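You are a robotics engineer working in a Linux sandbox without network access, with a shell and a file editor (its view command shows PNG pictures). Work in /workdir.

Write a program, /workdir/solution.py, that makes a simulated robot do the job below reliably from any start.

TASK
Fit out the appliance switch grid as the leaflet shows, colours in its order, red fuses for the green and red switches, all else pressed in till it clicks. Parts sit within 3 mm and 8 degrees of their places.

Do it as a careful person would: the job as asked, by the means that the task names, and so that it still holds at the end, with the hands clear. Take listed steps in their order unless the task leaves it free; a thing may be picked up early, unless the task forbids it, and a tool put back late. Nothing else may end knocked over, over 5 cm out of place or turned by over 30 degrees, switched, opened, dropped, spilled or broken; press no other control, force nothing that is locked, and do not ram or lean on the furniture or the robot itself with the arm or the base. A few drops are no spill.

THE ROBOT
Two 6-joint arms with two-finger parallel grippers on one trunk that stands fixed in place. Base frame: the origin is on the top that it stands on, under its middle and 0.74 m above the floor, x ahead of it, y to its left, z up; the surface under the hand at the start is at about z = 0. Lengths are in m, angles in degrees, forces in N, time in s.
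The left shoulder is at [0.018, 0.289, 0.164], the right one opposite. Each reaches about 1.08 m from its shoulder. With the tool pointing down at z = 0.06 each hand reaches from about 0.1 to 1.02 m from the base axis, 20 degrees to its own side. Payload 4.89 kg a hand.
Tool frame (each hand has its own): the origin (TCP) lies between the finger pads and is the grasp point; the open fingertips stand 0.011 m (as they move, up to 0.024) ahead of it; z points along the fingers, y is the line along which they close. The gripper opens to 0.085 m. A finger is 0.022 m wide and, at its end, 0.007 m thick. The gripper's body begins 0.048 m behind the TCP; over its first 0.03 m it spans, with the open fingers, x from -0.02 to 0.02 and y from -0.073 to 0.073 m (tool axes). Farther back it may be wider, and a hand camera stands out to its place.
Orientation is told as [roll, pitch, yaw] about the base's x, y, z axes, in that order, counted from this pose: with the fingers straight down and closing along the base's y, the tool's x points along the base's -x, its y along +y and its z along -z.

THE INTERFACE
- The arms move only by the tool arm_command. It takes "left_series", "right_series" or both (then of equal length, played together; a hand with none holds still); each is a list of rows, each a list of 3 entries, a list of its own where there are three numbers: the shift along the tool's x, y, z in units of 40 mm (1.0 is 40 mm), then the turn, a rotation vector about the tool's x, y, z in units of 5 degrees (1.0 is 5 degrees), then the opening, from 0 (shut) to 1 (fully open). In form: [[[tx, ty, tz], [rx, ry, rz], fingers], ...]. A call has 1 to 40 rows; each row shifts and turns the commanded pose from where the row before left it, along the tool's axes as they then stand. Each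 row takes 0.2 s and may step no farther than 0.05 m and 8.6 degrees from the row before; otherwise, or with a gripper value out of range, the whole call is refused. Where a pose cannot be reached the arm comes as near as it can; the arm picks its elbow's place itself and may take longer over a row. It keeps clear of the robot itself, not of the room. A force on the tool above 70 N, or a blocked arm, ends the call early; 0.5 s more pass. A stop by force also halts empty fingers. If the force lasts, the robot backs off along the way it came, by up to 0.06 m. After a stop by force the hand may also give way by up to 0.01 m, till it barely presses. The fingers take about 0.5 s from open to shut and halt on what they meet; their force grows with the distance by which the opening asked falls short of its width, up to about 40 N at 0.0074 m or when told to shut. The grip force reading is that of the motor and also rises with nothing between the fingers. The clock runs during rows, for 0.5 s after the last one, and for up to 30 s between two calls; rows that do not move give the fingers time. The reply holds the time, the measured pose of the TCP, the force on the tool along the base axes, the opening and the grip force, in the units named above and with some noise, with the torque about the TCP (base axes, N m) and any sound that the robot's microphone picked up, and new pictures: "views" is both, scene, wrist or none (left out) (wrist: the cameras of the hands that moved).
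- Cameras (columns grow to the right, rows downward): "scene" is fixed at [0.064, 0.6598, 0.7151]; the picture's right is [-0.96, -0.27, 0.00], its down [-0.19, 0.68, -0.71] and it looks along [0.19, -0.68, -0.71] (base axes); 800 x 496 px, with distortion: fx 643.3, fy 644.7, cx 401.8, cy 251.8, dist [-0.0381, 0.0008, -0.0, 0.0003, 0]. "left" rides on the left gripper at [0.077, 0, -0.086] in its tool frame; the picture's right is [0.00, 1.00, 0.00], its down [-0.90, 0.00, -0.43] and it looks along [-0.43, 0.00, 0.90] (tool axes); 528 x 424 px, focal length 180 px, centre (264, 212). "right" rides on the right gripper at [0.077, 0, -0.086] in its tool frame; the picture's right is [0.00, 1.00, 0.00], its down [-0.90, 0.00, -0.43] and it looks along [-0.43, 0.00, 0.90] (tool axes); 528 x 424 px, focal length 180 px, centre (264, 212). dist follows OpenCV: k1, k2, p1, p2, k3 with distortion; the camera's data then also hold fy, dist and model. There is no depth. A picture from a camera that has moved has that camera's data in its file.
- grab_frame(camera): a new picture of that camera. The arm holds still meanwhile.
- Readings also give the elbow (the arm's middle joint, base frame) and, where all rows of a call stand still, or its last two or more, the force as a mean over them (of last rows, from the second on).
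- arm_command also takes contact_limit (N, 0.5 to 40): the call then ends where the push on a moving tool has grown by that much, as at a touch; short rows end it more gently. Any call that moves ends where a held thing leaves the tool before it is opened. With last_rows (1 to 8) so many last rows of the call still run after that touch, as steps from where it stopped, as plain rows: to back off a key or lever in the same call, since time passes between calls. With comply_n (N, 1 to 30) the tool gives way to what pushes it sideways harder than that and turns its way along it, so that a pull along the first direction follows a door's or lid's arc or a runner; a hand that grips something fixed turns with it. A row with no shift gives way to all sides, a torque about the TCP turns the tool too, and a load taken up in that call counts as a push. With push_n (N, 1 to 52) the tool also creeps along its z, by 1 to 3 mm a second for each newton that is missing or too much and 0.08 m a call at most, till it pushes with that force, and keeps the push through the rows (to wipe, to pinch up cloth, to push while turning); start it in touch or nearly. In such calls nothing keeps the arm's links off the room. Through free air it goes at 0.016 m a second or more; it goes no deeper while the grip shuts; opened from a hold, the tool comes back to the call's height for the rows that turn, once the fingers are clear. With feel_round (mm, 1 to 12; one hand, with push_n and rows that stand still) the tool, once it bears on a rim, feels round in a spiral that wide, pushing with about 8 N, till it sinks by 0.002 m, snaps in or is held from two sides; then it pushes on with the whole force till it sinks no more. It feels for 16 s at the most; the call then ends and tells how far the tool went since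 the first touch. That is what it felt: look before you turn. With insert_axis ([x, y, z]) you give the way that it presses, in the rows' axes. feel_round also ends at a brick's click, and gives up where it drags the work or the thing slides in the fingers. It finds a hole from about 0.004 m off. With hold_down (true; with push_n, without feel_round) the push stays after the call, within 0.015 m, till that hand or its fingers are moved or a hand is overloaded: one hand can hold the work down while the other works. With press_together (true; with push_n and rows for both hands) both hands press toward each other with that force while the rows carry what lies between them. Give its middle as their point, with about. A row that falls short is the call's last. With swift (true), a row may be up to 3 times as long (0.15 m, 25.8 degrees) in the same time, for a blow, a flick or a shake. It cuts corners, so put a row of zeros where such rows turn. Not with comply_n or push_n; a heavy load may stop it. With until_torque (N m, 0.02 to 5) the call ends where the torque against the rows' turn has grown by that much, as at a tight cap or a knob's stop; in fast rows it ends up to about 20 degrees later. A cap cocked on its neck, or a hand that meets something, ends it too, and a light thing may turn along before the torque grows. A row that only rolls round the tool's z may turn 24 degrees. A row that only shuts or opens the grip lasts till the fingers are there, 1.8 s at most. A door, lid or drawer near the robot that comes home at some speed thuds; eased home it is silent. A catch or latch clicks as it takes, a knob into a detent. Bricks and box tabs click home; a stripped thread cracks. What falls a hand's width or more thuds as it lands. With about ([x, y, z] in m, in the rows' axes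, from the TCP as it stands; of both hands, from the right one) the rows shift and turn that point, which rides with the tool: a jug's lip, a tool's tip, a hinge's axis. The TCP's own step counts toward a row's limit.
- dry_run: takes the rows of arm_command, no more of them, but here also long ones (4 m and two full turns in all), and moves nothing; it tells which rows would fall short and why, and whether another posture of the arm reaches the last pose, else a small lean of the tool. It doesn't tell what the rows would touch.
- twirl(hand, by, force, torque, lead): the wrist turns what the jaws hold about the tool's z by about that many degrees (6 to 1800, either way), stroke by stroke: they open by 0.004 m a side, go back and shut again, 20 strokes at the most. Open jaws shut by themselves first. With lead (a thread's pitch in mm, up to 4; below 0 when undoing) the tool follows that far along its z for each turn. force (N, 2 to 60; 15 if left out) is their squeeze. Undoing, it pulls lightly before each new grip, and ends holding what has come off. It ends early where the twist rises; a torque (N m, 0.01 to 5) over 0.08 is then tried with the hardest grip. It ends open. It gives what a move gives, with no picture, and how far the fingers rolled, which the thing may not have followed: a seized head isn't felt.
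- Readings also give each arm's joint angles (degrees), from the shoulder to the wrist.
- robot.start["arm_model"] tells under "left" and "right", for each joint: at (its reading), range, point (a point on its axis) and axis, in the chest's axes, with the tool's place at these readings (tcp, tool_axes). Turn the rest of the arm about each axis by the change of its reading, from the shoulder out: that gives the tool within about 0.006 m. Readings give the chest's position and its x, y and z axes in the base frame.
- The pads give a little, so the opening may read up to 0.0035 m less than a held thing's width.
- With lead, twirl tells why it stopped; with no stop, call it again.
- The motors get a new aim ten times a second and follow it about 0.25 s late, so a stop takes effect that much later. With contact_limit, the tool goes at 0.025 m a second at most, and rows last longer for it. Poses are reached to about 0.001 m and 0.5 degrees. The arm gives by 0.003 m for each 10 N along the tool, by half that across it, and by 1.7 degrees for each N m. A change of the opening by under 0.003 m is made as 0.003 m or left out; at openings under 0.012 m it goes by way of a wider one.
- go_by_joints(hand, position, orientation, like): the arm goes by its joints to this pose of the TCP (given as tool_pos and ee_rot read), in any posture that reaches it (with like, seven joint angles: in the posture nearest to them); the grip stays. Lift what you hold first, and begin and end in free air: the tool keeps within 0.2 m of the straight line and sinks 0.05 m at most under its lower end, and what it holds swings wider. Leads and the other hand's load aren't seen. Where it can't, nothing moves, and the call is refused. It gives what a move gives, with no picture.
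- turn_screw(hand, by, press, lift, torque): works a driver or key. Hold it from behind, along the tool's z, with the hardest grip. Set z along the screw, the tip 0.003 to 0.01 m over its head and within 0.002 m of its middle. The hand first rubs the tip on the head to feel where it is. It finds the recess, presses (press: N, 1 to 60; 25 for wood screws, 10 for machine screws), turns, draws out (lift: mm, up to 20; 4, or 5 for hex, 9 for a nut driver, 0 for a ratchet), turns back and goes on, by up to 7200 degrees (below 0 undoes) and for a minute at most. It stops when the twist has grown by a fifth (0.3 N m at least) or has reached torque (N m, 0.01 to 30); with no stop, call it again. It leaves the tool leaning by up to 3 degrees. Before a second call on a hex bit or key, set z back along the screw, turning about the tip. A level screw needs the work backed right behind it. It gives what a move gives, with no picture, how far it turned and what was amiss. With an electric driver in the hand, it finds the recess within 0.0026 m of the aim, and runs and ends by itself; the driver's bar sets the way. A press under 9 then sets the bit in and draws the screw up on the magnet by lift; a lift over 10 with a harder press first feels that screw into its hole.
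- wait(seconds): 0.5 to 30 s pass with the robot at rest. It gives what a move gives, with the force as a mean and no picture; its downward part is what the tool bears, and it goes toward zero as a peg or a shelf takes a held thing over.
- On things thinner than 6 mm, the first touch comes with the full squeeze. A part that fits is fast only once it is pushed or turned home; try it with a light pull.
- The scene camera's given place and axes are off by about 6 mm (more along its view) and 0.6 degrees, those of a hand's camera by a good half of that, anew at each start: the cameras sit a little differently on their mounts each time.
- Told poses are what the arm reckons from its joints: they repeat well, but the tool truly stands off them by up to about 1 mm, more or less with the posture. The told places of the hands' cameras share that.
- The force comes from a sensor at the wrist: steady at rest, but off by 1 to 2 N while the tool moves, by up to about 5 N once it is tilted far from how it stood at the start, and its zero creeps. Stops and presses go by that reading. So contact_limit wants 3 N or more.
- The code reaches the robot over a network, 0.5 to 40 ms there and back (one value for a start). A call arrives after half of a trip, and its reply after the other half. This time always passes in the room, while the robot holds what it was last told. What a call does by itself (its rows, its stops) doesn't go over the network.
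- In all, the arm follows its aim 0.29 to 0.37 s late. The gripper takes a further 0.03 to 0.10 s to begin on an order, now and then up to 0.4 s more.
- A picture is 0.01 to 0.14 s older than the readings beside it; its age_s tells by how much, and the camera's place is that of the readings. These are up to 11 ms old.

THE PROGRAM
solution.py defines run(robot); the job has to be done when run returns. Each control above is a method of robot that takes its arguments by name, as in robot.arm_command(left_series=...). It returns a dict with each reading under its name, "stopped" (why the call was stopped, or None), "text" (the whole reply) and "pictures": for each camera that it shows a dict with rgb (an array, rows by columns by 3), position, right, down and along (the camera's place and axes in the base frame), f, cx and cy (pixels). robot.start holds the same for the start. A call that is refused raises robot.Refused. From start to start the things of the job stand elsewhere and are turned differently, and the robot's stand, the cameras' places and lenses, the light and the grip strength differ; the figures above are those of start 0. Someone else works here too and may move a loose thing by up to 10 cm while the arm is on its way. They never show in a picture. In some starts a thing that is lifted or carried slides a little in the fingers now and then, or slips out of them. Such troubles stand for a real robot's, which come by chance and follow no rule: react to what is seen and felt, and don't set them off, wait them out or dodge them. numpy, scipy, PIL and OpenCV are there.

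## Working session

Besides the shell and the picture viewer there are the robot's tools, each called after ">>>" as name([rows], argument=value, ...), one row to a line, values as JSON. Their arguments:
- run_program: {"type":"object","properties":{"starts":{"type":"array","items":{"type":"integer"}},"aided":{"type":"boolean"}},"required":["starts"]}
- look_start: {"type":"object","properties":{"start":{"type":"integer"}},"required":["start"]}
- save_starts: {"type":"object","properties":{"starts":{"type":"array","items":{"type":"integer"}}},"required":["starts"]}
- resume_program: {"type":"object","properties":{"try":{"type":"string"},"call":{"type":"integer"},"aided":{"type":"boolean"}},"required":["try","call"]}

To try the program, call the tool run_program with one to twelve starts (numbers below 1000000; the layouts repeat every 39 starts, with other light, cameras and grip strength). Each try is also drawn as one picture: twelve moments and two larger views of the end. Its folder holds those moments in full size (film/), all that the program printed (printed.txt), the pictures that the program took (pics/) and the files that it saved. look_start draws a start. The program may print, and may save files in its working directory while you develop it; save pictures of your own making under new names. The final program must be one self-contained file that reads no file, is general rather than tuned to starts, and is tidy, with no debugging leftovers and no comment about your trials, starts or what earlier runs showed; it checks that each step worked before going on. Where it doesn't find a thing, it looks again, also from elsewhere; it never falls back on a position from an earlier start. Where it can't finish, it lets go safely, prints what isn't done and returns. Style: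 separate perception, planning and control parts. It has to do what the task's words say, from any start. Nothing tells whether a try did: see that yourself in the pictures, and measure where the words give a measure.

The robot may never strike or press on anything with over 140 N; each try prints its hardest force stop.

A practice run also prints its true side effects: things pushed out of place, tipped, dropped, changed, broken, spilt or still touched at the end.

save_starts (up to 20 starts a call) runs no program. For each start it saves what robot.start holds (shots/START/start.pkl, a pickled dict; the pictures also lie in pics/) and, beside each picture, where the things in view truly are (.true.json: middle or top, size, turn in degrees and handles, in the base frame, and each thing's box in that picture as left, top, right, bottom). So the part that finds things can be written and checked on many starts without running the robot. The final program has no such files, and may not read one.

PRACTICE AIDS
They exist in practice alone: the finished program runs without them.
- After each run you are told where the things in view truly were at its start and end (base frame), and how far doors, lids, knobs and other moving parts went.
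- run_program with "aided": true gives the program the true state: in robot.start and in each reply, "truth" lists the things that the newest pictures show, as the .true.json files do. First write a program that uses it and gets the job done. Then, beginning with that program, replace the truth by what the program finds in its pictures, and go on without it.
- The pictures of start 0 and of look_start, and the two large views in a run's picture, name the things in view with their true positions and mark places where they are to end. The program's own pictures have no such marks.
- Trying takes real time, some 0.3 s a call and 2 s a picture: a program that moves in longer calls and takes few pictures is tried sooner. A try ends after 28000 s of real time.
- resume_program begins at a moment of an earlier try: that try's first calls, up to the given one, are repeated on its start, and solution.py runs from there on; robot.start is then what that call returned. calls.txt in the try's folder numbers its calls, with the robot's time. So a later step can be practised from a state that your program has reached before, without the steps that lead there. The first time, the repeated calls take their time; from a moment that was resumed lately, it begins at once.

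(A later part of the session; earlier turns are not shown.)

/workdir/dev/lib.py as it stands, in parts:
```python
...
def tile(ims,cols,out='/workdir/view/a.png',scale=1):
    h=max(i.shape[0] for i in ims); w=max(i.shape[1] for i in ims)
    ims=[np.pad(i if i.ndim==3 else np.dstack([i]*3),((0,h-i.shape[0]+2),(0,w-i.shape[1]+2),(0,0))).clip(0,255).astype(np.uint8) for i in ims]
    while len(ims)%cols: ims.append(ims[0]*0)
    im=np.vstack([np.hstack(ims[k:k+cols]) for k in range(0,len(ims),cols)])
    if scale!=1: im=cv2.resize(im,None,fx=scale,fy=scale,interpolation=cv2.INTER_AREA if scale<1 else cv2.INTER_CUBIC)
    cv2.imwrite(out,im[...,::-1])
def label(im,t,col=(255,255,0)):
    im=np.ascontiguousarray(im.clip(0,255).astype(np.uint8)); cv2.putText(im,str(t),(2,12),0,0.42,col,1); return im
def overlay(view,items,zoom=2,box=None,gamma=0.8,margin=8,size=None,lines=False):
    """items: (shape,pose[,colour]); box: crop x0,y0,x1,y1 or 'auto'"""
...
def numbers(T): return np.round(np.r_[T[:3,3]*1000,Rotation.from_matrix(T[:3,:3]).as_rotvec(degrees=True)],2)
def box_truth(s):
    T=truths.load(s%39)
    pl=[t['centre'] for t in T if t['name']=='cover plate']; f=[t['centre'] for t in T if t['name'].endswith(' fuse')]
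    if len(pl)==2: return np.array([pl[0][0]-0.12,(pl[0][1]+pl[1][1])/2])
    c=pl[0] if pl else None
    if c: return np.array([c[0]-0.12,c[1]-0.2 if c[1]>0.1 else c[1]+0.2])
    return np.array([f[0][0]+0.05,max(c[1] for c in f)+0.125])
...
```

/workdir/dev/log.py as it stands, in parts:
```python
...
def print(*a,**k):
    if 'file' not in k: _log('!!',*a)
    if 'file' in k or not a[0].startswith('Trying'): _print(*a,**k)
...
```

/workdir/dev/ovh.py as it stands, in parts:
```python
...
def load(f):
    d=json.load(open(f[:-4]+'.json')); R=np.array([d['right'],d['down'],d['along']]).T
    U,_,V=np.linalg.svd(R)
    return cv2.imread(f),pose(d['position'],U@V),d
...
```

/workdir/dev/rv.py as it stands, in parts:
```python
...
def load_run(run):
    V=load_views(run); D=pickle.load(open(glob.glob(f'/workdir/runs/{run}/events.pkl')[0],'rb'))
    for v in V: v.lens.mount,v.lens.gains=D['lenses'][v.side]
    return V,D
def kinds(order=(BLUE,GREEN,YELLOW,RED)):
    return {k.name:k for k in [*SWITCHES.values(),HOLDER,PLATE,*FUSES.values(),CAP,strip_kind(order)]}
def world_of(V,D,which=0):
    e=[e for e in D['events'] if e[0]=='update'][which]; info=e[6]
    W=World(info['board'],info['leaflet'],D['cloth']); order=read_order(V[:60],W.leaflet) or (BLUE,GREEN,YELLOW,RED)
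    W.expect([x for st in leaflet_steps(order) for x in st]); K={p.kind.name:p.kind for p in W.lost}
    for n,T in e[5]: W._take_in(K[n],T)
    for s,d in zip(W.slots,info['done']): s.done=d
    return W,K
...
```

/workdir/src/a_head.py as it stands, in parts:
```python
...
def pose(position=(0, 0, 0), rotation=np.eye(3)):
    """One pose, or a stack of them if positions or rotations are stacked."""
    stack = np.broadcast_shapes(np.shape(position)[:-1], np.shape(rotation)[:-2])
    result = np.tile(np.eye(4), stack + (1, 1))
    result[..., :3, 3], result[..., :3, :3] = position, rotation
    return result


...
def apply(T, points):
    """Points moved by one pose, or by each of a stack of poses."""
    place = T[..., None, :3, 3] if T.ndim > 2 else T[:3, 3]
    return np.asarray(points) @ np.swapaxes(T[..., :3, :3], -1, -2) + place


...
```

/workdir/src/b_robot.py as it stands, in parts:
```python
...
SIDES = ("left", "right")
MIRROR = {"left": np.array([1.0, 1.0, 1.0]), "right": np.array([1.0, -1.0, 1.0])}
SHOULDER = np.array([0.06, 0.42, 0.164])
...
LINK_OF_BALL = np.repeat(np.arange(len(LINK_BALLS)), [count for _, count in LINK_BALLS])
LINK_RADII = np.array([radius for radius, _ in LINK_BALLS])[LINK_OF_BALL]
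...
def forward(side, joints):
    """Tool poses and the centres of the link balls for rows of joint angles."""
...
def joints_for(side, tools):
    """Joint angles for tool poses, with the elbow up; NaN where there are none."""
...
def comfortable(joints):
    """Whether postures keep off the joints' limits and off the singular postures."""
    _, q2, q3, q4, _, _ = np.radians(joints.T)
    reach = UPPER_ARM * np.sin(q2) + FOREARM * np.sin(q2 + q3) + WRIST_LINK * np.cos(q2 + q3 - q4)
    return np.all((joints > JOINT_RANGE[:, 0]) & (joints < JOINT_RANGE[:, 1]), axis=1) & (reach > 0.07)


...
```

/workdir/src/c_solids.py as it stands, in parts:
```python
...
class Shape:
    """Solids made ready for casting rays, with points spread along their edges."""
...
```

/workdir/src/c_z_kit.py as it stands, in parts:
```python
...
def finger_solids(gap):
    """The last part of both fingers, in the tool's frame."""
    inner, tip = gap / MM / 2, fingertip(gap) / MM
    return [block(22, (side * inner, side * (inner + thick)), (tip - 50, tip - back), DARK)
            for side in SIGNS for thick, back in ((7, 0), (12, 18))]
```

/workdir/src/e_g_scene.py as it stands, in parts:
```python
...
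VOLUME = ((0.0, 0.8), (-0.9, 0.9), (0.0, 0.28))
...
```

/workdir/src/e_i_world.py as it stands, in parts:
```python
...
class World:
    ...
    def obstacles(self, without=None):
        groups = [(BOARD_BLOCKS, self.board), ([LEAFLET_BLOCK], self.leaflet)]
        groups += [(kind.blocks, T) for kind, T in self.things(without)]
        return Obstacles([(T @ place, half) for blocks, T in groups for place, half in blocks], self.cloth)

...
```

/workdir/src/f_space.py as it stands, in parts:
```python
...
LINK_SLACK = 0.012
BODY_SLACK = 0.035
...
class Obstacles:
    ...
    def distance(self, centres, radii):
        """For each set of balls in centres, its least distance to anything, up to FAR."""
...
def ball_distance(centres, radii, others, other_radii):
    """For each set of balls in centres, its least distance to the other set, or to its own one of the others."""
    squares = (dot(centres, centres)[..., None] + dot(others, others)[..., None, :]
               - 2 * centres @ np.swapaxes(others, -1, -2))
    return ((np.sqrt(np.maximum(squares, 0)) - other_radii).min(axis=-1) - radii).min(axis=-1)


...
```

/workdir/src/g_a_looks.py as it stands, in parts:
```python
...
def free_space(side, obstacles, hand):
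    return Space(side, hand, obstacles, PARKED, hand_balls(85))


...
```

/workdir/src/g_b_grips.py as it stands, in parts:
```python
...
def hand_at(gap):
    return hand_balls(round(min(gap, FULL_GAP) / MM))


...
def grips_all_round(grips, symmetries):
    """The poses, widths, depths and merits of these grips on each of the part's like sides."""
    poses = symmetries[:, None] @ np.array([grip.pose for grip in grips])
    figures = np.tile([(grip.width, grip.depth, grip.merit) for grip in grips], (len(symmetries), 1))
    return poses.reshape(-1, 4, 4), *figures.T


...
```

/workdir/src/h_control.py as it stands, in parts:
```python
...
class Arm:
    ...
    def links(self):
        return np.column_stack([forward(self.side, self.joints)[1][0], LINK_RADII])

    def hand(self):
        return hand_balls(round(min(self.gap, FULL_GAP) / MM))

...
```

View /workdir/view/a.png

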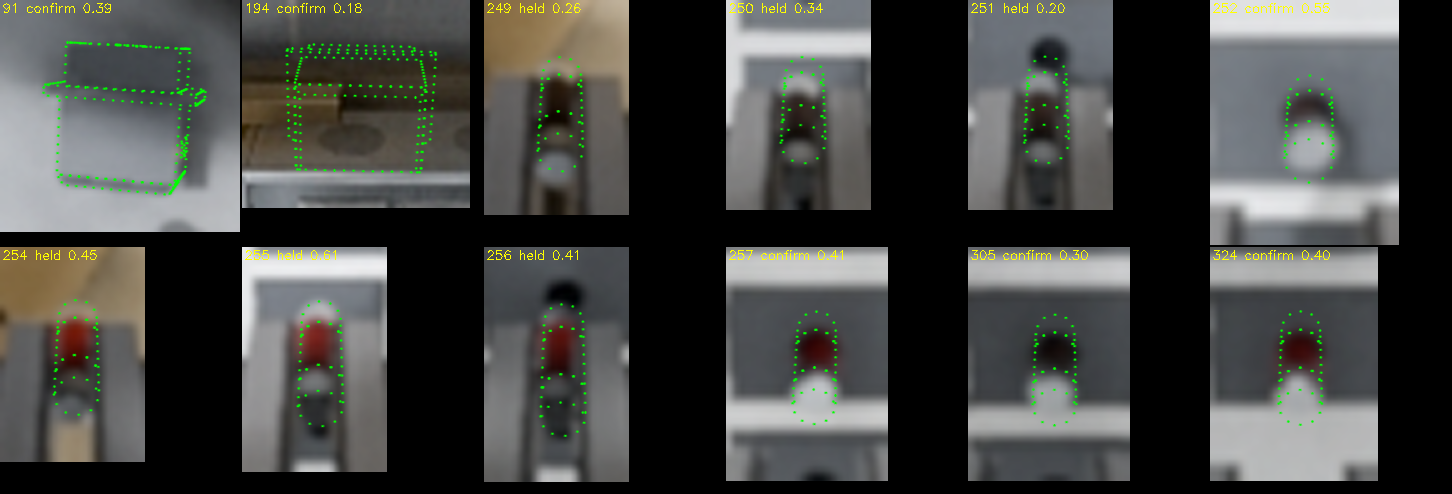

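```bash
cd /workdir; f(){ awk -v a=$2 -v b=$3 '{c=substr($1,2)+0} c>=a && c<=b' runs/$1/log.txt | grep -v ' board d\|clicked' | sed 's/ [0-9]*s [0-9]*r / /' | cut -c1-${4:-140}; }; f 020_start120 250 275;  f 020_start120 338 385; f 020_start120 428 480; f 020_start120 810 826; f 020_start120 984 1000; echo; f 020_start122 160 172; echo;  f 020_start125 96 104; grep -h 'fit_held' runs/020_start120/log.txt | awk '{n=NF; if (($(n-5))^2+($(n-3))^2>4 || ($(n-1))^2>9) print}' | sed 's/ [0-9]*s [0-9]*r / /' | head -30
```

```text
[252 p79]   confirm fuse holder 0.44 d -0.3 0.2 0.0 -0.0 -0.1 0.3
[254 p79]   feel left 0.2 -0.2 0.8 -0.1 -0.1 0.2 F -0 0 0
[255 p79]   shut 32.0 F -0 0 1
[256 p80]   fit_held fuse holder 0.54 d 0.5 0.6 0.3 -0.0 0.0 0.1
[256 p80] HANDOVER from right
[256 p80] !! Trying again: there is no free way
[256 p80] PUTDOWN right
[259 p80]    text: stopped in row 21 (right hand): touch
[259 p80]   feel left 0.6 -0.3 9.8 -0.2 0.2 -0.1 F -0 0 1
[338 p105]   feel left 0.0 -0.1 0.3 0.1 -0.1 -0.2 F 0 0 0
[339 p105]   shut 30.0 F 1 1 0
[341 p105] INSERT fuse holder left 48.0 -42.0 43.0  grasp 0.2 0.0 34.2 127.3 -127.3 -0.0
[345 p106]   fit_held fuse holder 0.66 d -0.3 -0.1 0.1 0.0 -0.3 -0.0
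[346 p107]    text: stopped in row 5 (left hand): the held thing left the tool
[346 p107] !! Trying again: stopped in row 5 (left hand): the held thing left the tool; the commanded pose is now the measured one
[379 p121] update 11 views [ 0.21 -0.16] [0.47 0.1 ] 3s lost [] new [('fuse holder', '334.4 -32.5 57.3 -58.1 0.1 169.7')]
[379 p121] PICK fuse holder left at 334.4 -32.5 57.3 -58.1 0.1 169.7 w 30.0 open 50.0 merit 41 tilt 26
[382 p122]   confirm fuse holder 0.44 d 1.4 -0.0 0.0 -0.1 -0.0 -0.4
[384 p122]   feel left -0.1 0.4 -0.6 -0.1 0.2 0.3 F 1 0 1
[385 p122]   shut 30.7 F -1 2 5
[429 p134]   confirm cover plate 0.86 d -0.1 0.5 0.2 0.2 -0.0 0.2
[431 p134]   feel left 0.3 0.1 -0.2 -0.1 0.1 -0.2 F 0 0 1
[432 p134]   shut 58.1 F 0 1 1
[433 p135]    text: stopped in row 8 (right hand): the held thing left the tool
[433 p135] !! Trying again: stopped in row 8 (right hand): the held thing left the tool; the commanded pose is now the measured one
[433 p135] PUTDOWN right
[436 p135]    text: stopped in row 21 (right hand): touch
[436 p135]   feel left 0.1 -0.6 8.7 0.0 -0.1 0.2 F 0 0 2
[468 p149] update 11 views [0.19 0.05] [0.45 0.31] 83s lost ['cover plate'] new []
[810 p277]   fit_held red fuse 0.22 d 0.1 -0.2 0.1 -0.0 -0.0 0.0
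[810 p277] HANDOVER from left
[812 p278]   fit_held red fuse 0.27 d 0.2 -0.0 0.2 -0.0 -0.0 -0.0
[815 p279]   fit_held red fuse 0.58 d -0.1 0.1 -0.8 -0.0 -0.5 0.0
[817 p279]   feel left -0.3 -0.3 0.6 -0.2 0.0 0.1 F 0 -2 4
[818 p279]    text: stopped in row 1 (left hand): the held thing left the tool
[818 p279]   shut 6.3 F 0 -2 4
[820 p279] INSERT red fuse right 48.0 14.0 63.5 0 grasp 0.4 0.0 30.1 0.0 -0.0 -180.0
[824 p280]   fit_held red fuse 0.18 d -4.1 -0.1 -9.5 0.0 1.8 -0.0
[825 p280] !! Trying again: the red fuse does not find its way in
[825 p280] PUTDOWN right
[984 p335]   confirm fuse cap 0.52 d 0.0 -0.3 0.0 -0.0 -0.0 -0.6
[986 p335]   feel left 0.3 -0.4 0.3 0.1 -0.3 -0.0 F 0 1 2
[987 p335]   shut 15.5 F -0 0 2
[988 p336]   fit_held fuse cap 0.42 d -1.0 -0.1 1.0 0.0 4.2 0.0
[988 p336] HANDOVER from right
[988 p336] !! Trying again: the other hand cannot take the fuse cap
[988 p336] PUTDOWN right
[991 p336]    text: stopped in row 22 (right hand): touch
[991 p336]   feel left 0.5 -0.4 7.7 0.0 0.0 0.2 F -0 1 2

[163 p61]   confirm yellow switch 0.65 d 0.1 -0.1 -0.0 -0.1 0.1 0.1
[165 p61]   feel left -0.2 0.1 -0.3 0.1 0.0 -0.3 F -0 0 -0
[166 p61]   shut 32.0 F 1 -0 0
[167 p62]   fit_held yellow switch 0.55 d -0.1 -0.6 0.6 -0.0 0.1 -0.0
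[167 p62] HANDOVER from right
[167 p62] !! Trying again: the other hand cannot take the yellow switch
[167 p62] PUTDOWN right
[170 p62]    text: stopped in row 22 (right hand): touch
[170 p62]   feel left 1.1 0.1 7.6 0.0 0.0 -0.3 F 1 -0 1

[98 p44]   confirm blue switch 0.51 d 0.3 0.0 -0.0 -0.0 0.0 0.0
[100 p44]   feel left 0.1 -0.4 0.0 -0.0 -0.1 0.2 F 1 0 1
[101 p44]   shut 0.0 F 0 0 1
[103 p44] !! Trying again: the fingers did not get the blue switch
[169 p61]   fit_held yellow switch 0.40 d 0.2 -0.3 -0.2 0.1 -10.7 -0.1
[178 p62]   fit_held yellow switch 0.61 d 1.6 -0.2 2.0 -0.0 9.3 -0.0
[333 p104]   fit_held fuse holder 0.56 d -1.3 0.6 1.9 0.0 1.1 0.1
[418 p131]   fit_held fuse holder 0.60 d 1.5 0.6 2.4 0.1 4.3 0.0
[586 p192]   fit_held brown fuse 0.42 d 0.9 -0.1 2.5 -0.0 -9.0 -0.0
[603 p197]   fit_held red fuse 0.55 d -0.1 0.1 0.0 0.0 3.2 -0.0
[651 p216]   fit_held brown fuse 0.51 d 0.1 -0.1 -0.3 -0.0 5.3 0.0
[685 p227]   fit_held red fuse 0.38 d 2.1 0.0 4.2 -0.0 -2.8 -0.0
[686 p228]   fit_held red fuse 0.36 d -4.3 -0.1 -10.0 -0.0 8.4 0.0
[824 p280]   fit_held red fuse 0.18 d -4.1 -0.1 -9.5 0.0 1.8 -0.0
[921 p317]   fit_held red fuse 0.67 d 0.1 -0.1 0.1 -0.0 3.5 -0.0
[988 p336]   fit_held fuse cap 0.42 d -1.0 -0.1 1.0 0.0 4.2 0.0
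[1032 p352]   fit_held fuse cap 0.58 d -1.2 0.0 1.8 0.0 4.0 -0.0
[1037 p354]   fit_held fuse cap 0.45 d 0.2 0.3 -2.0 0.0 -3.2 0.0
```

```bash
cd /workdir; f(){ awk -v a=$2 -v b=$3 '{c=substr($1,2)+0} c>=a && c<=b' runs/$1/log.txt | grep -v ' board d\|clicked' | sed 's/ [0-9]*s [0-9]*r / /' | cut -c1-${4:-160}; }; f 020_start120 468 545 | head -12; cd dev; python - <<'E'
from rv import *
V,D=load_run('020_start120')
print([(k,V[k].log['gaps'],numbers(V[k].log['tool'])[:3]) for k in (106,107,135)])
ims=[label(V[k].rgb[:300],k) for k in (106,107,134,135,142,145)]
V5,D5=load_run('020_start125'); ims+=[label(V5[k].rgb[:300],k) for k in (44,)]
V3,D3=load_run('020_start123'); ims+=[label(V3[k].rgb[:300],k) for k in (91,)]
tile(ims,3,scale=0.85)
E
```

```text
[468 p149] update 11 views [0.19 0.05] [0.45 0.31] 83s lost ['cover plate'] new []
[528 p178] update 29 views [ 0.1  -0.38] [0.54 0.4 ] 14s lost [] new [('cover plate', '420.6 -188.9 25.1 0.0 0.3 -0.9')]
[528 p178] PICK cover plate right at 420.6 -188.9 25.1 0.0 0.3 -0.9 w 58.2 open 72.2 merit 53 tilt 0
[531 p179]   confirm cover plate 0.87 d -0.3 -0.4 0.1 -0.1 0.0 0.1
[533 p179]   feel left 0.1 0.1 0.2 -0.0 -0.0 -0.0 F -0 0 2
[534 p179]   shut 58.1 F -0 -0 2
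[535 p180]   fit_held cover plate 0.68 d -0.2 0.8 -0.4 -0.1 -0.2 0.1
[535 p180] INSERT cover plate right 48.0 0.0 56.0 0. grasp -0.0 0.8 17.2 -127.3 127.1 -0.3
[537 p181]   fit_held cover plate 0.63 d 0.4 0.1 -0.2 -0.0 -0.0 -0.1
[538 p182]   fit_held cover plate 0.68 d -0.0 -0.2 0.0 -0.0 0.2 -0.0
[540 p182]    text: stopped in row 5 (right hand): touch
[540 p182]   feel left -0.1 -0.2 13.7 -0.2 -0.1 -0.1 F 0 0 3
[(106, {'left': 0.03, 'right': 0.0436}, array([337.3, -32.8, 150.8])), (107, {'left': 0.0, 'right': 0.0436}, array([337.8, -32.3, 110.7])), (135, {'left': 0.0439, 'right': 0.004}, array([ 408.8, -191.1,  112.5]))]
```

View /workdir/view/a.png

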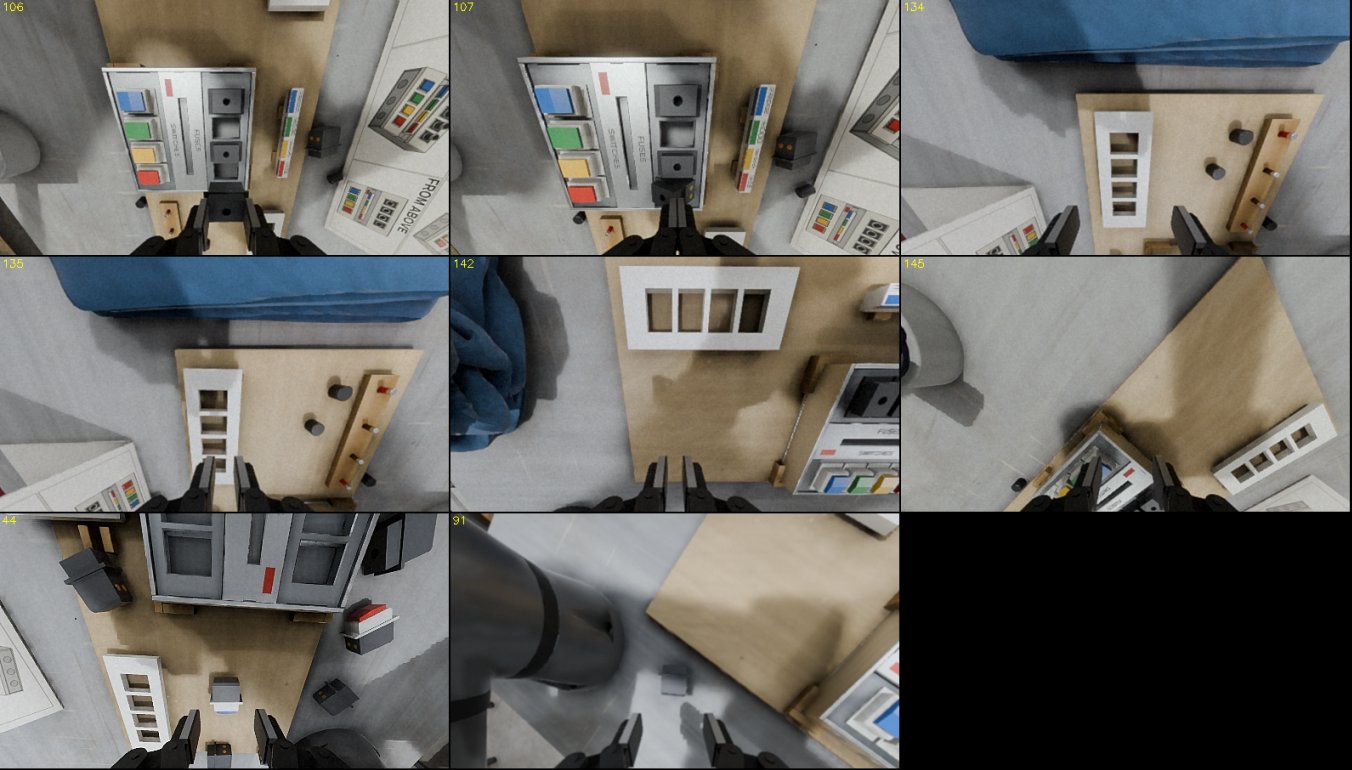

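```bash
cd /workdir/dev; python - <<'E'
from rv import *
V,D=load_run('020_start120')
K=kinds(); ims=[]
for e in D['events']:
    if e[0] in('held','confirm') and e[2][0] in [276,277,278,279,280,316,317,318,319,336,352,354]:
        v=V[e[2][0]]; k=K[e[1]]
        ims.append(label(overlay(v,[(k.shape,e[3],(255,0,255)),(k.shape,e[5])],box='auto',size=230,margin=14),f'{e[2][0]} {e[0]} {e[6]:.2f}'))
tile(ims,6)
E
cd ..;  awk '{c=substr($1,2)+0} c>=800 && c<=812 || c>=860 && c<=930' runs/020_start120/log.txt | grep -v ' board d\|clicked' | sed 's/ [0-9]*s [0-9]*r / /' | cut -c1-150
```

```text
[803 p275] update 29 views [ 0.1  -0.38] [0.54 0.4 ] 18s lost [] new [('red fuse', '345.9 19.8 65.2 -71.5 -66.0 -66.6')]
[803 p275] PICK red fuse left at 345.9 19.8 65.2 -71.5 -66.0 -66.6 w 6.3 open 20.3 merit 12 tilt 4
[806 p276]   confirm red fuse 0.53 d 0.5 -0.7 0.0 -0.0 0.0 0.7
[808 p276]   feel left 0.4 0.8 0.3 -0.1 0.1 0.1 F 0 -1 1
[809 p276]   shut 5.6 F -0 -1 2
[810 p277]   fit_held red fuse 0.22 d 0.1 -0.2 0.1 -0.0 -0.0 0.0
[810 p277] HANDOVER from left
[812 p278]   fit_held red fuse 0.27 d 0.2 -0.0 0.2 -0.0 -0.0 -0.0
[898 p312] update 29 views [ 0.1  -0.38] [0.54 0.4 ] 6s lost [] new [('red fuse', '394.8 -193.3 15.2 -124.3 7.1 124.4')]
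[898 p312] PICK red fuse right at 394.8 -193.3 15.2 -124.3 7.1 124.4 w 6.3 open 20.3 merit 27 tilt 0
[903 p313]   confirm red fuse 0.50 d -0.2 0.0 -0.0 -0.0 -0.0 -0.6
[905 p313]   feel left -0.1 0.1 -0.1 0.2 -0.2 0.1 F -0 0 1
[906 p313]   shut 5.9 F -0 0 1
[907 p314]   fit_held red fuse 0.44 d -0.0 -0.2 -0.0 -0.0 -0.0 -0.0
[907 p314] HANDOVER from right
[909 p315]   fit_held red fuse 0.39 d 0.1 -0.1 0.1 -0.0 0.0 -0.0
[912 p316]   fit_held red fuse 0.35 d -0.1 -0.5 0.3 -0.0 0.0 -0.0
[914 p316]   feel left -0.0 -0.2 0.5 -0.0 -0.1 0.1 F 0 -0 0
[915 p316]   shut 6.3 F 1 1 1
[917 p316] INSERT red fuse left 48.0 14.0 63.5 0 grasp 0.1 0.0 29.3 180.0 -0.0 0.0
[921 p317]   fit_held red fuse 0.67 d 0.1 -0.1 0.1 -0.0 3.5 -0.0
[922 p318]   fit_held red fuse 0.39 d 0.1 0.0 0.0 0.0 0.0 -0.0
[924 p318]    text: stopped in row 8 (left hand): touch
[924 p318]   feel left 0.7 0.1 2.1 -0.2 -0.0 -0.0 F 0 -0 1
[926 p318]   push 5  went -0.3 0.2 0.0 -0.1 -0.2 0.0 F 0 -0 1 z 94.0 94.0
[928 p319]   confirm red fuse 0.20 d -0.0 0.0 -0.6 0.1 -0.3 -0.0
[928 p319] PICK fuse cap left at 300.6 -197.5 20.7 -0.0 -0.0 -140.5 w 15.8 open 29.8 merit 53 tilt 0
```

View /workdir/view/a.png

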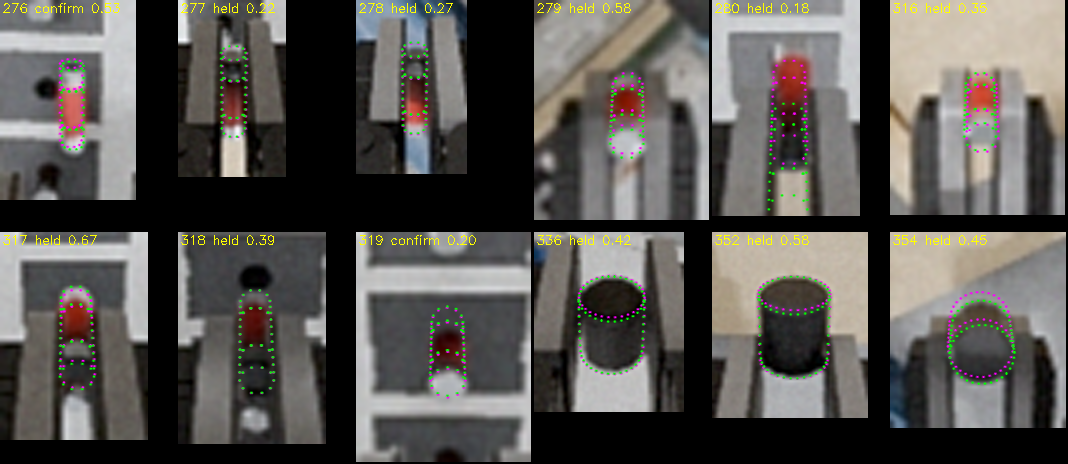

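```bash
cd /workdir; grep 'PICK\|fit_held\|INSERT\|feel left' runs/020_start121/log.txt | sed 's/ [0-9]*s [0-9]*r / /; s/fit_held//' | cut -c1-64 | sed -n 1,44p; cd dev; python - <<'E'
from rv import *
for s in (120,121,122,123,125):
    D=pickle.load(open(f'/workdir/runs/020_start{s}/events.pkl','rb')); print(s,[(k,numbers(m[0])) for k,m in D['lenses'].items()])
V,D=load_run('020_start121'); K=kinds(); ims=[]
for e in D['events']:
    if e[0]=='held' and e[2][0] in [41,46,51,72,77,91]:
        v=V[e[2][0]]; k=K[e[1]]; F=Shape(finger_solids(v.log['gaps'][v.side]))
        ims.append(label(overlay(v,[(k.shape,e[3],(255,0,255)),(F,v.tool,(0,255,255))],box=(214,160,314,260),zoom=4),f'{e[2][0]} {v.side} {v.focal:.1f}'))
tile(ims,3)
E
```

```text
[96 p44] PICK blue switch right at 244.2 227.0 34.7 0.1 0.0 0.1 
[103 p45]   feel left -0.5 -0.1 -0.1 -0.2 -0.3 0.1 F -0 -0 -0
[105 p46]    blue switch 0.65 d -0.6 0.7 3.8 0.1 -1.2 0.0
[105 p46] INSERT blue switch right -48.0 42.0 46.0  grasp -0.6 0
[107 p47]    blue switch 0.58 d -0.1 0.3 0.0 0.0 -0.1 0.0
[108 p48]    blue switch 0.54 d 0.4 0.2 0.3 0.0 0.0 0.0
[110 p48]   feel left 0.3 -0.5 13.9 -0.2 0.1 0.0 F 0 -0 -4
[116 p49] PICK green switch right at 169.1 144.8 13.8 -75.9 -52.
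[121 p50]   feel left 0.3 -0.9 0.1 -0.3 -0.1 0.2 F 0 0 0
[123 p51]    green switch 0.53 d -0.0 0.7 3.5 0.0 -1.2 0.1
[125 p52]    green switch 0.43 d 0.0 -0.3 0.1 0.0 -0.1 -0.1
[128 p53]    green switch 0.57 d 1.3 -0.5 -2.3 -0.1 0.4 -0.0
[130 p53]   feel left -0.7 0.0 -0.0 0.0 0.1 -0.2 F -0 -1 2
[133 p53] INSERT green switch left -48.0 14.0 46.0  grasp -0.3 0
[137 p54]    green switch 0.47 d 0.3 0.3 0.4 0.0 0.1 0.0
[138 p55]    green switch 0.53 d 0.2 0.0 0.3 -0.0 0.2 0.0
[140 p55]   feel left -0.0 -0.0 16.7 -0.1 0.1 -0.0 F 0 1 0
[146 p56] PICK yellow switch right at 244.1 294.1 24.6 50.2 -88.
[153 p57]   feel left 0.4 -0.4 -0.2 -0.2 0.1 0.2 F -0 0 0
[155 p58]    yellow switch 0.49 d -1.0 0.0 3.2 -0.0 1.9 -0.0
[157 p59]    yellow switch 0.39 d 0.6 0.3 0.3 0.0 -0.0 0.0
[160 p60]    yellow switch 0.52 d -1.6 0.1 -2.9 -0.0 -0.5 0.1
[162 p60]   feel left -0.6 -0.4 -0.2 -0.1 -0.0 0.2 F -1 -2 2
[165 p60] INSERT yellow switch left -48.0 -14.0 46.0 grasp -0.0 
[169 p61]    yellow switch 0.41 d 0.5 0.2 0.6 0.0 0.1 0.0
[170 p62]    yellow switch 0.50 d -0.4 0.1 -0.0 0.0 0.1 0.0
[172 p62]   feel left 0.4 0.0 15.6 0.0 -0.1 -0.3 F 0 -1 0
[178 p63] PICK red switch right at 277.9 173.6 22.7 -2.2 -123.4 
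[185 p64]   feel left 0.4 0.3 0.4 -0.1 -0.3 0.1 F 0 1 0
[187 p65]    red switch 0.55 d 0.7 0.8 0.7 0.0 -0.2 0.0
[189 p66]    red switch 0.46 d 1.0 -0.4 0.9 0.0 -0.2 -0.1
[192 p67]    red switch 0.51 d 1.5 -1.1 -3.0 0.0 0.2 -0.2
[194 p67]   feel left -0.7 0.3 0.3 0.0 -0.1 -0.4 F 1 0 -1
[197 p67] INSERT red switch left -48.0 -42.0 46.0 grasp -0.5 0.0
[201 p68]    red switch 0.42 d -0.2 -0.1 0.2 0.0 0.1 -0.0
[202 p69]    red switch 0.46 d -0.1 0.3 0.2 0.0 0.0 -0.0
[204 p69]   feel left -0.4 -0.3 9.8 0.1 -0.2 0.1 F 0 0 -0
[209 p70] PICK fuse holder right at 325.2 225.3 32.3 -0.7 0.4 0.
[216 p71]   feel left -0.5 0.1 0.0 -0.1 0.1 0.1 F 0 0 -0
[218 p72]    fuse holder 0.75 d -1.4 0.6 3.6 0.1 -1.4 0.0
[218 p72] INSERT fuse holder right 48.0 42.0 43.0 0 grasp -1.3 0
[220 p73]    fuse holder 0.60 d -0.1 0.5 0.2 0.1 -0.0 0.0
[221 p74]    fuse holder 0.64 d 0.1 -0.0 0.2 0.0 0.0 -0.0
[223 p74]   feel left -0.4 -0.1 14.2 -0.3 0.0 0.1 F -0 0 -4
120 [('left', array([-1.53, -0.87, -3.54,  0.09,  0.03,  0.18])), ('right', array([-0.33, -0.64,  4.47,  0.11,  0.1 , -0.17]))]
121 [('left', array([ 2.21,  1.53, -0.5 ,  0.27,  0.11, -0.01])), ('right', array([ 1.4 , -1.09, -4.91, -0.78,  0.05,  0.08]))]
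122 [('left', array([-3.74, -1.52, -7.47,  0.1 ,  0.09,  0.06])), ('right', array([ 0.37, -1.36,  3.63, -0.36,  0.08,  0.07]))]
123 [('left', array([ 1.43,  0.45, -3.14,  0.17,  0.09,  0.13])), ('right', array([ 4.24,  7.55, -3.18, -0.07,  0.07, -0.03]))]
125 [('left', array([2.02, 3.4 , 0.64, 0.22, 0.07, 0.01])), ('right', array([-2.13,  2.26, -1.4 , -0.11, -0.14,  0.32]))]
```

View /workdir/view/a.png

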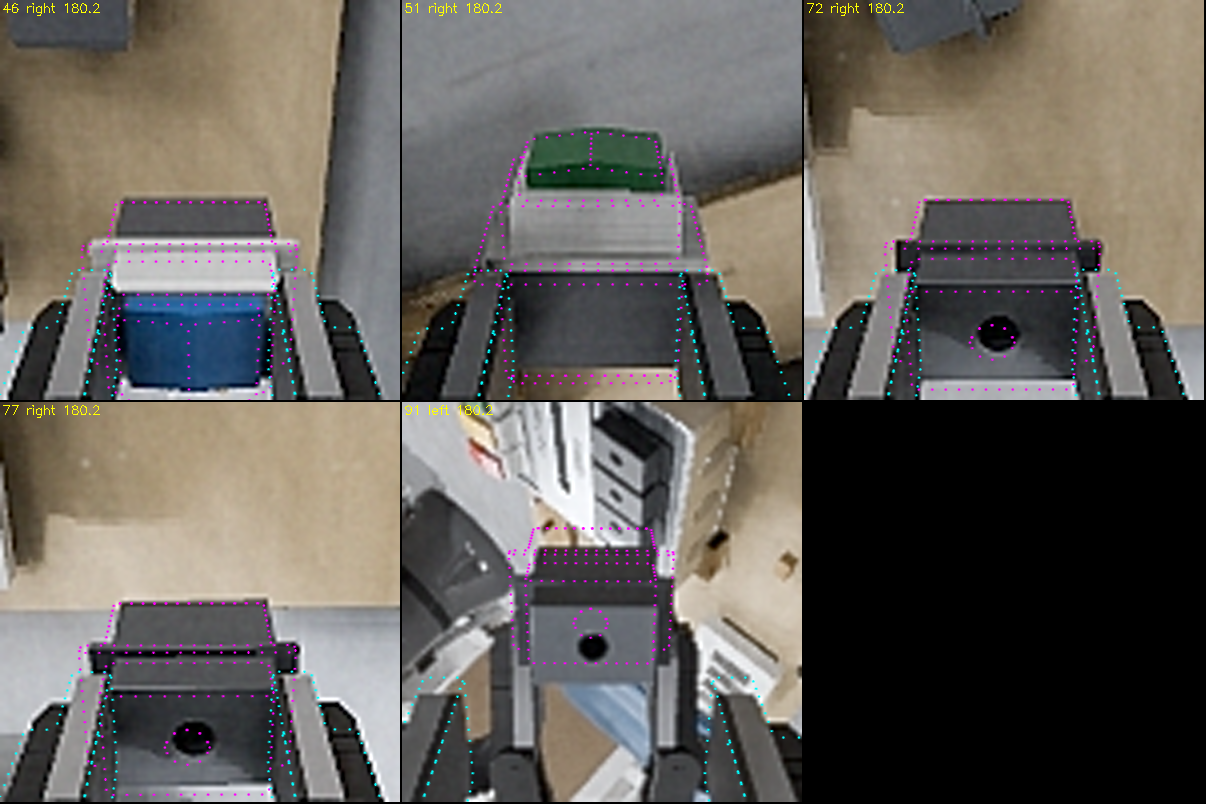

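```bash
cd /workdir/dev; cat > t32.py <<'E'
from rv import *
def why(S,j):
    j=np.atleast_2d(j); tools,links=forward(S.side,j); hand,radii=apply(tools,S.hand[:,:3]),S.hand[:,3]
    def part(a,b): c=(LINK_OF_BALL>=a)&(LINK_OF_BALL<=b); return links[:,c],LINK_RADII[c]
    body,oh=((b[:,:3],b[:,3]) for b in (S.body,S.other_hand))
    return dict(comf=comfortable(j)*1.,hand_own=ball_distance(hand,radii,*part(0,5))-BODY_SLACK,hand_body=ball_distance(hand,radii,*body)-BODY_SLACK,wrist_own=ball_distance(*part(6,8),*part(0,3))-BODY_SLACK,links_body=ball_distance(*part(2,8),*body)-BODY_SLACK,links_oh=ball_distance(*part(2,8),*oh)-BODY_SLACK,hand_obs=S.obstacles.distance(hand,radii),links_obs=S.obstacles.distance(*part(3,8))-LINK_SLACK)
if __name__=='__main__':
  V,D=load_run('020_start125'); W,K=world_of(V,D); p=[p for p in W.loose if 'yellow' in p.kind.name][0]; print(numbers(p.pose))
  h=p.kind.handling; poses,widths,depths,merits=grips_all_round(h.fitting+h.lifting,h.symmetries); tools=p.pose@poses; ok=tools[:,2,2]<-0.5
  tools,widths=tools[ok],widths[ok]
  for side in SIDES:
    j=joints_for(side,tools); c=comfortable(j); print(side,len(j),c.sum(),np.isfinite(j).all(1).sum())
    if c.any():
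        S=free_space(side,W.obstacles(p),hand_at(0.04)); w=why(S,j[c]); m=np.min([v for k,v in w.items() if k!='comf'],0)
        for i in np.argsort(-m)[:200:40]: print(j[c][i].round(),f'tilt {np.degrees(np.arccos(-tools[c][i,2,2])):.0f}',{k:round(v[i]*1000) for k,v in w.items() if k!='comf'})
  r=np.hypot(*(np.array(VOLUME)[:2,:1]*0).ravel()); top=(W.cloth<0.003).sum(2)
  ims=[V[k].rgb for k in (1,46)]; ims.append(cv2.resize(np.uint8(top*14)[::-1,::-1][:, :100],None,fx=5,fy=5,interpolation=0)); tile(ims,3)
E
python t32.py; grep -n "def find_cloth" -B22 -A22 ../src/e_g_scene.py
```

```text
[ 172.94  379.03   25.84   -7.24 -118.8   127.35]
left 884 16 536
[ 45.  -0. 153. 111. 131. 144.] tilt 56 {'hand_own': -13, 'hand_body': 147, 'wrist_own': 31, 'links_body': 111, 'links_oh': 374, 'hand_obs': -11, 'links_obs': 26}
right 884 396 580
[ 68.  49. 104. 208.  78.  -8.] tilt 56 {'hand_own': 107, 'hand_body': -13, 'wrist_own': 203, 'links_body': 7, 'links_oh': 161, 'hand_obs': -11, 'links_obs': -14}
[ 71.  44.  79. 134.  87. -11.] tilt 11 {'hand_own': 89, 'hand_body': -31, 'wrist_own': 245, 'links_body': 0, 'links_oh': 127, 'hand_obs': -1, 'links_obs': 28}
[ 72.  51.  60. 107.  90. -10.] tilt 4 {'hand_own': 85, 'hand_body': -38, 'wrist_own': 238, 'links_body': -14, 'links_oh': 120, 'hand_obs': 9, 'links_obs': 28}
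[ 72.  47.  70. 128.  88. 169.] tilt 11 {'hand_own': 93, 'hand_body': -41, 'wrist_own': 243, 'links_body': -13, 'links_oh': 121, 'hand_obs': 18, 'links_obs': 28}
[ 71.  46.  83. 154.  85. 170.] tilt 26 {'hand_own': 98, 'hand_body': -43, 'wrist_own': 253, 'links_body': -5, 'links_oh': 135, 'hand_obs': 6, 'links_obs': 28}
32-
33-
34-def balance_white(views, leaflet):
35-    """Sets each camera's gains so that the leaflet's paper comes out neutral."""
36-    paper = apply(leaflet @ CARD, grid(np.arange(20, 280, 8), np.arange(-190, 190, 8), [0]).reshape(-1, 3) * MM)
37-    for lens in {view.side: view.lens for view in views}.values():
38-        colours = np.vstack([sample(view.rgb, view.project(paper[view.sees(paper)]))
39-                             for view in views if view.lens is lens]).astype(float)
40-        colours = colours[(colours.min(axis=1) > 60) & (colours.max(axis=1) < 250)]
41-        if len(colours):
42-            lens.gains = np.median(colours.mean(axis=1, keepdims=True) / colours, axis=0)
43-    for view in views:
44-        view.layers.clear()
45-
46-
47-def cloth_layer(view):
48-    """1 on large patches of a colour that neither the table nor the board has."""
49-    red, green, blue = np.log(blurred(view.layer(colour_layer), 1.0) + 10).transpose(2, 0, 1)
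50-    strange = np.uint8((blue - red > 0.22) | (green - red > 0.15) | (red - green > 0.5))
51-    return np.float32(cv2.morphologyEx(strange, cv2.MORPH_CLOSE, np.ones((9, 9))))
52-
53-
54:def find_cloth(views):
55-    """For a grid of voxels, the distance to the garments and the like that lie about."""
56-    axes = [np.arange(low, high, VOXEL) for low, high in VOLUME]
57-    voxels = grid(*axes)
58-
59-    def votes(points):
60-        seen = np.array([view.sees(points) for view in views])
61-        cloth = np.array([sample(view.layer(cloth_layer), view.project(points)) > 0.1 for view in views])
62-        return (seen & cloth).sum(axis=0), (seen & ~cloth).sum(axis=0)
63-
64-    ayes, noes = votes(voxels[:, :, 2])
65-    covered = ndimage.binary_opening(ayes > 2 * noes, np.ones((5, 5)))
66-    covered = ndimage.binary_propagation(covered, mask=ndimage.binary_dilation(covered, iterations=2) & (ayes > noes))
67-    ayes, noes = votes(voxels[covered])
68-    filled = np.zeros(voxels.shape[:3], bool)
69-    filled[covered] = np.logical_and.accumulate((axes[2] < 0.045) | ((ayes > 0) & (noes == 0)), axis=1)
70-    filled[..., axes[2] > HIGHEST_HEAP] = False
71-    filled[0, 0, 0] = True
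72-    return (ndimage.distance_transform_edt(~filled) - 0.5) * VOXEL
73-
74-
75-def read_order(views, leaflet):
76-    """The switches' colours from left to right in the leaflet's view from above; None if they are not clear."""
```

View /workdir/view/a.png

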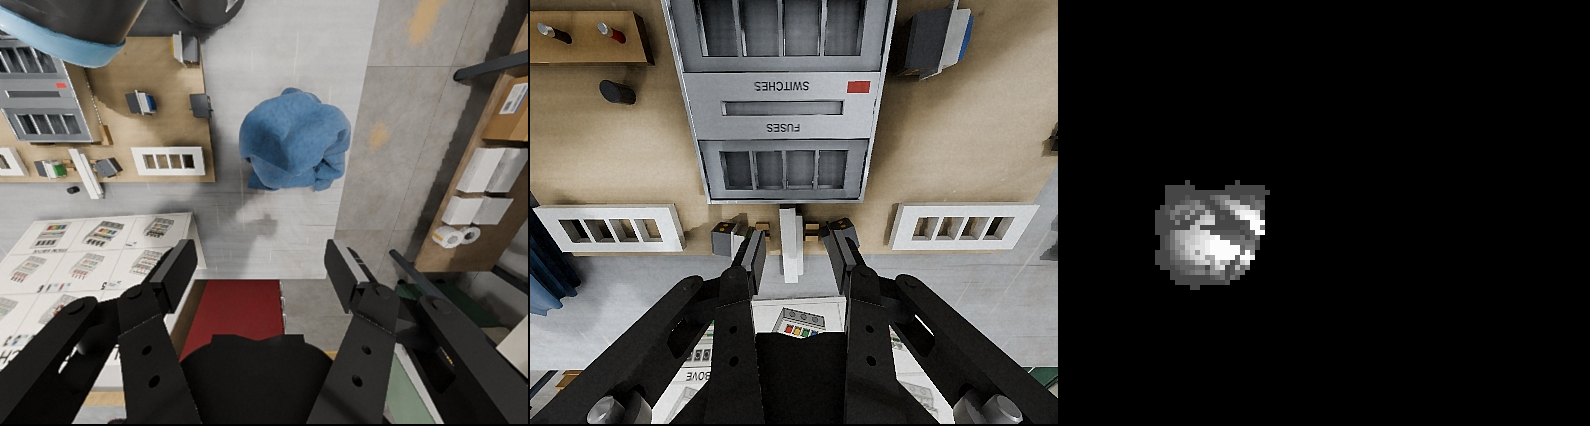

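```bash
cd /workdir/dev; cat truths.py; python - <<'E'
from lib import *
T=truths.load(8); print([t for t in T if 'yellow' in t['name']], [t for t in T if 'holder' in t['name']][:1])
for l in range(39):
    T=truths.load(l); out=[]
    for t in T:
        if any(k in t['name'] for k in('switch','holder','cap','strip')) and 'leaflet' not in t['name']:
            c=t['centre']; r=min(np.linalg.norm((c-SHOULDER*MIRROR[s])[:2]) for s in SIDES)
            if r<0.17 or np.hypot(c[0],c[1])<0.14: out.append(f"{t['name'].split()[-1]}({c[0]*1000:.0f},{c[1]*1000:.0f},{c[2]*1000:.0f}) r{r*1000:.0f} t{t.get('tilt')}")
    if out: print(l,box_truth(l).round(2),out)
E
```

```text
import json,glob,sys
def load(s):
    T={}
    for c in ('scene','left','right'):
        d=json.load(open(f'shots/{s}/pics/000_{c}.true.json'))
        for t in d['things']:
            T[(t['name'],tuple(t['centre']))]=t
    return list(T.values())
if __name__=='__main__':
    for s in map(int,sys.argv[1:]):
        print('---',s)
        for t in sorted(load(s),key=lambda t:t['name']):
            print(' ',t['name'],t['centre'],t['size'],t['yaw'],t['tilt'],t['foot_top_z'],{k:v for k,v in t.items() if k not in('name','centre','size','yaw','tilt','foot_top_z','box')} or '')Traceback (most recent call last):
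  File "<stdin>", line 2, in <module>
  File "/workdir/dev/truths.py", line 5, in load
    d=json.load(open(f'shots/{s}/pics/000_{c}.true.json'))
                ~~~~^^^^^^^^^^^^^^^^^^^^^^^^^^^^^^^^^^^^^
FileNotFoundError: [Errno 2] No such file or directory: 'shots/8/pics/000_scene.true.json'
```

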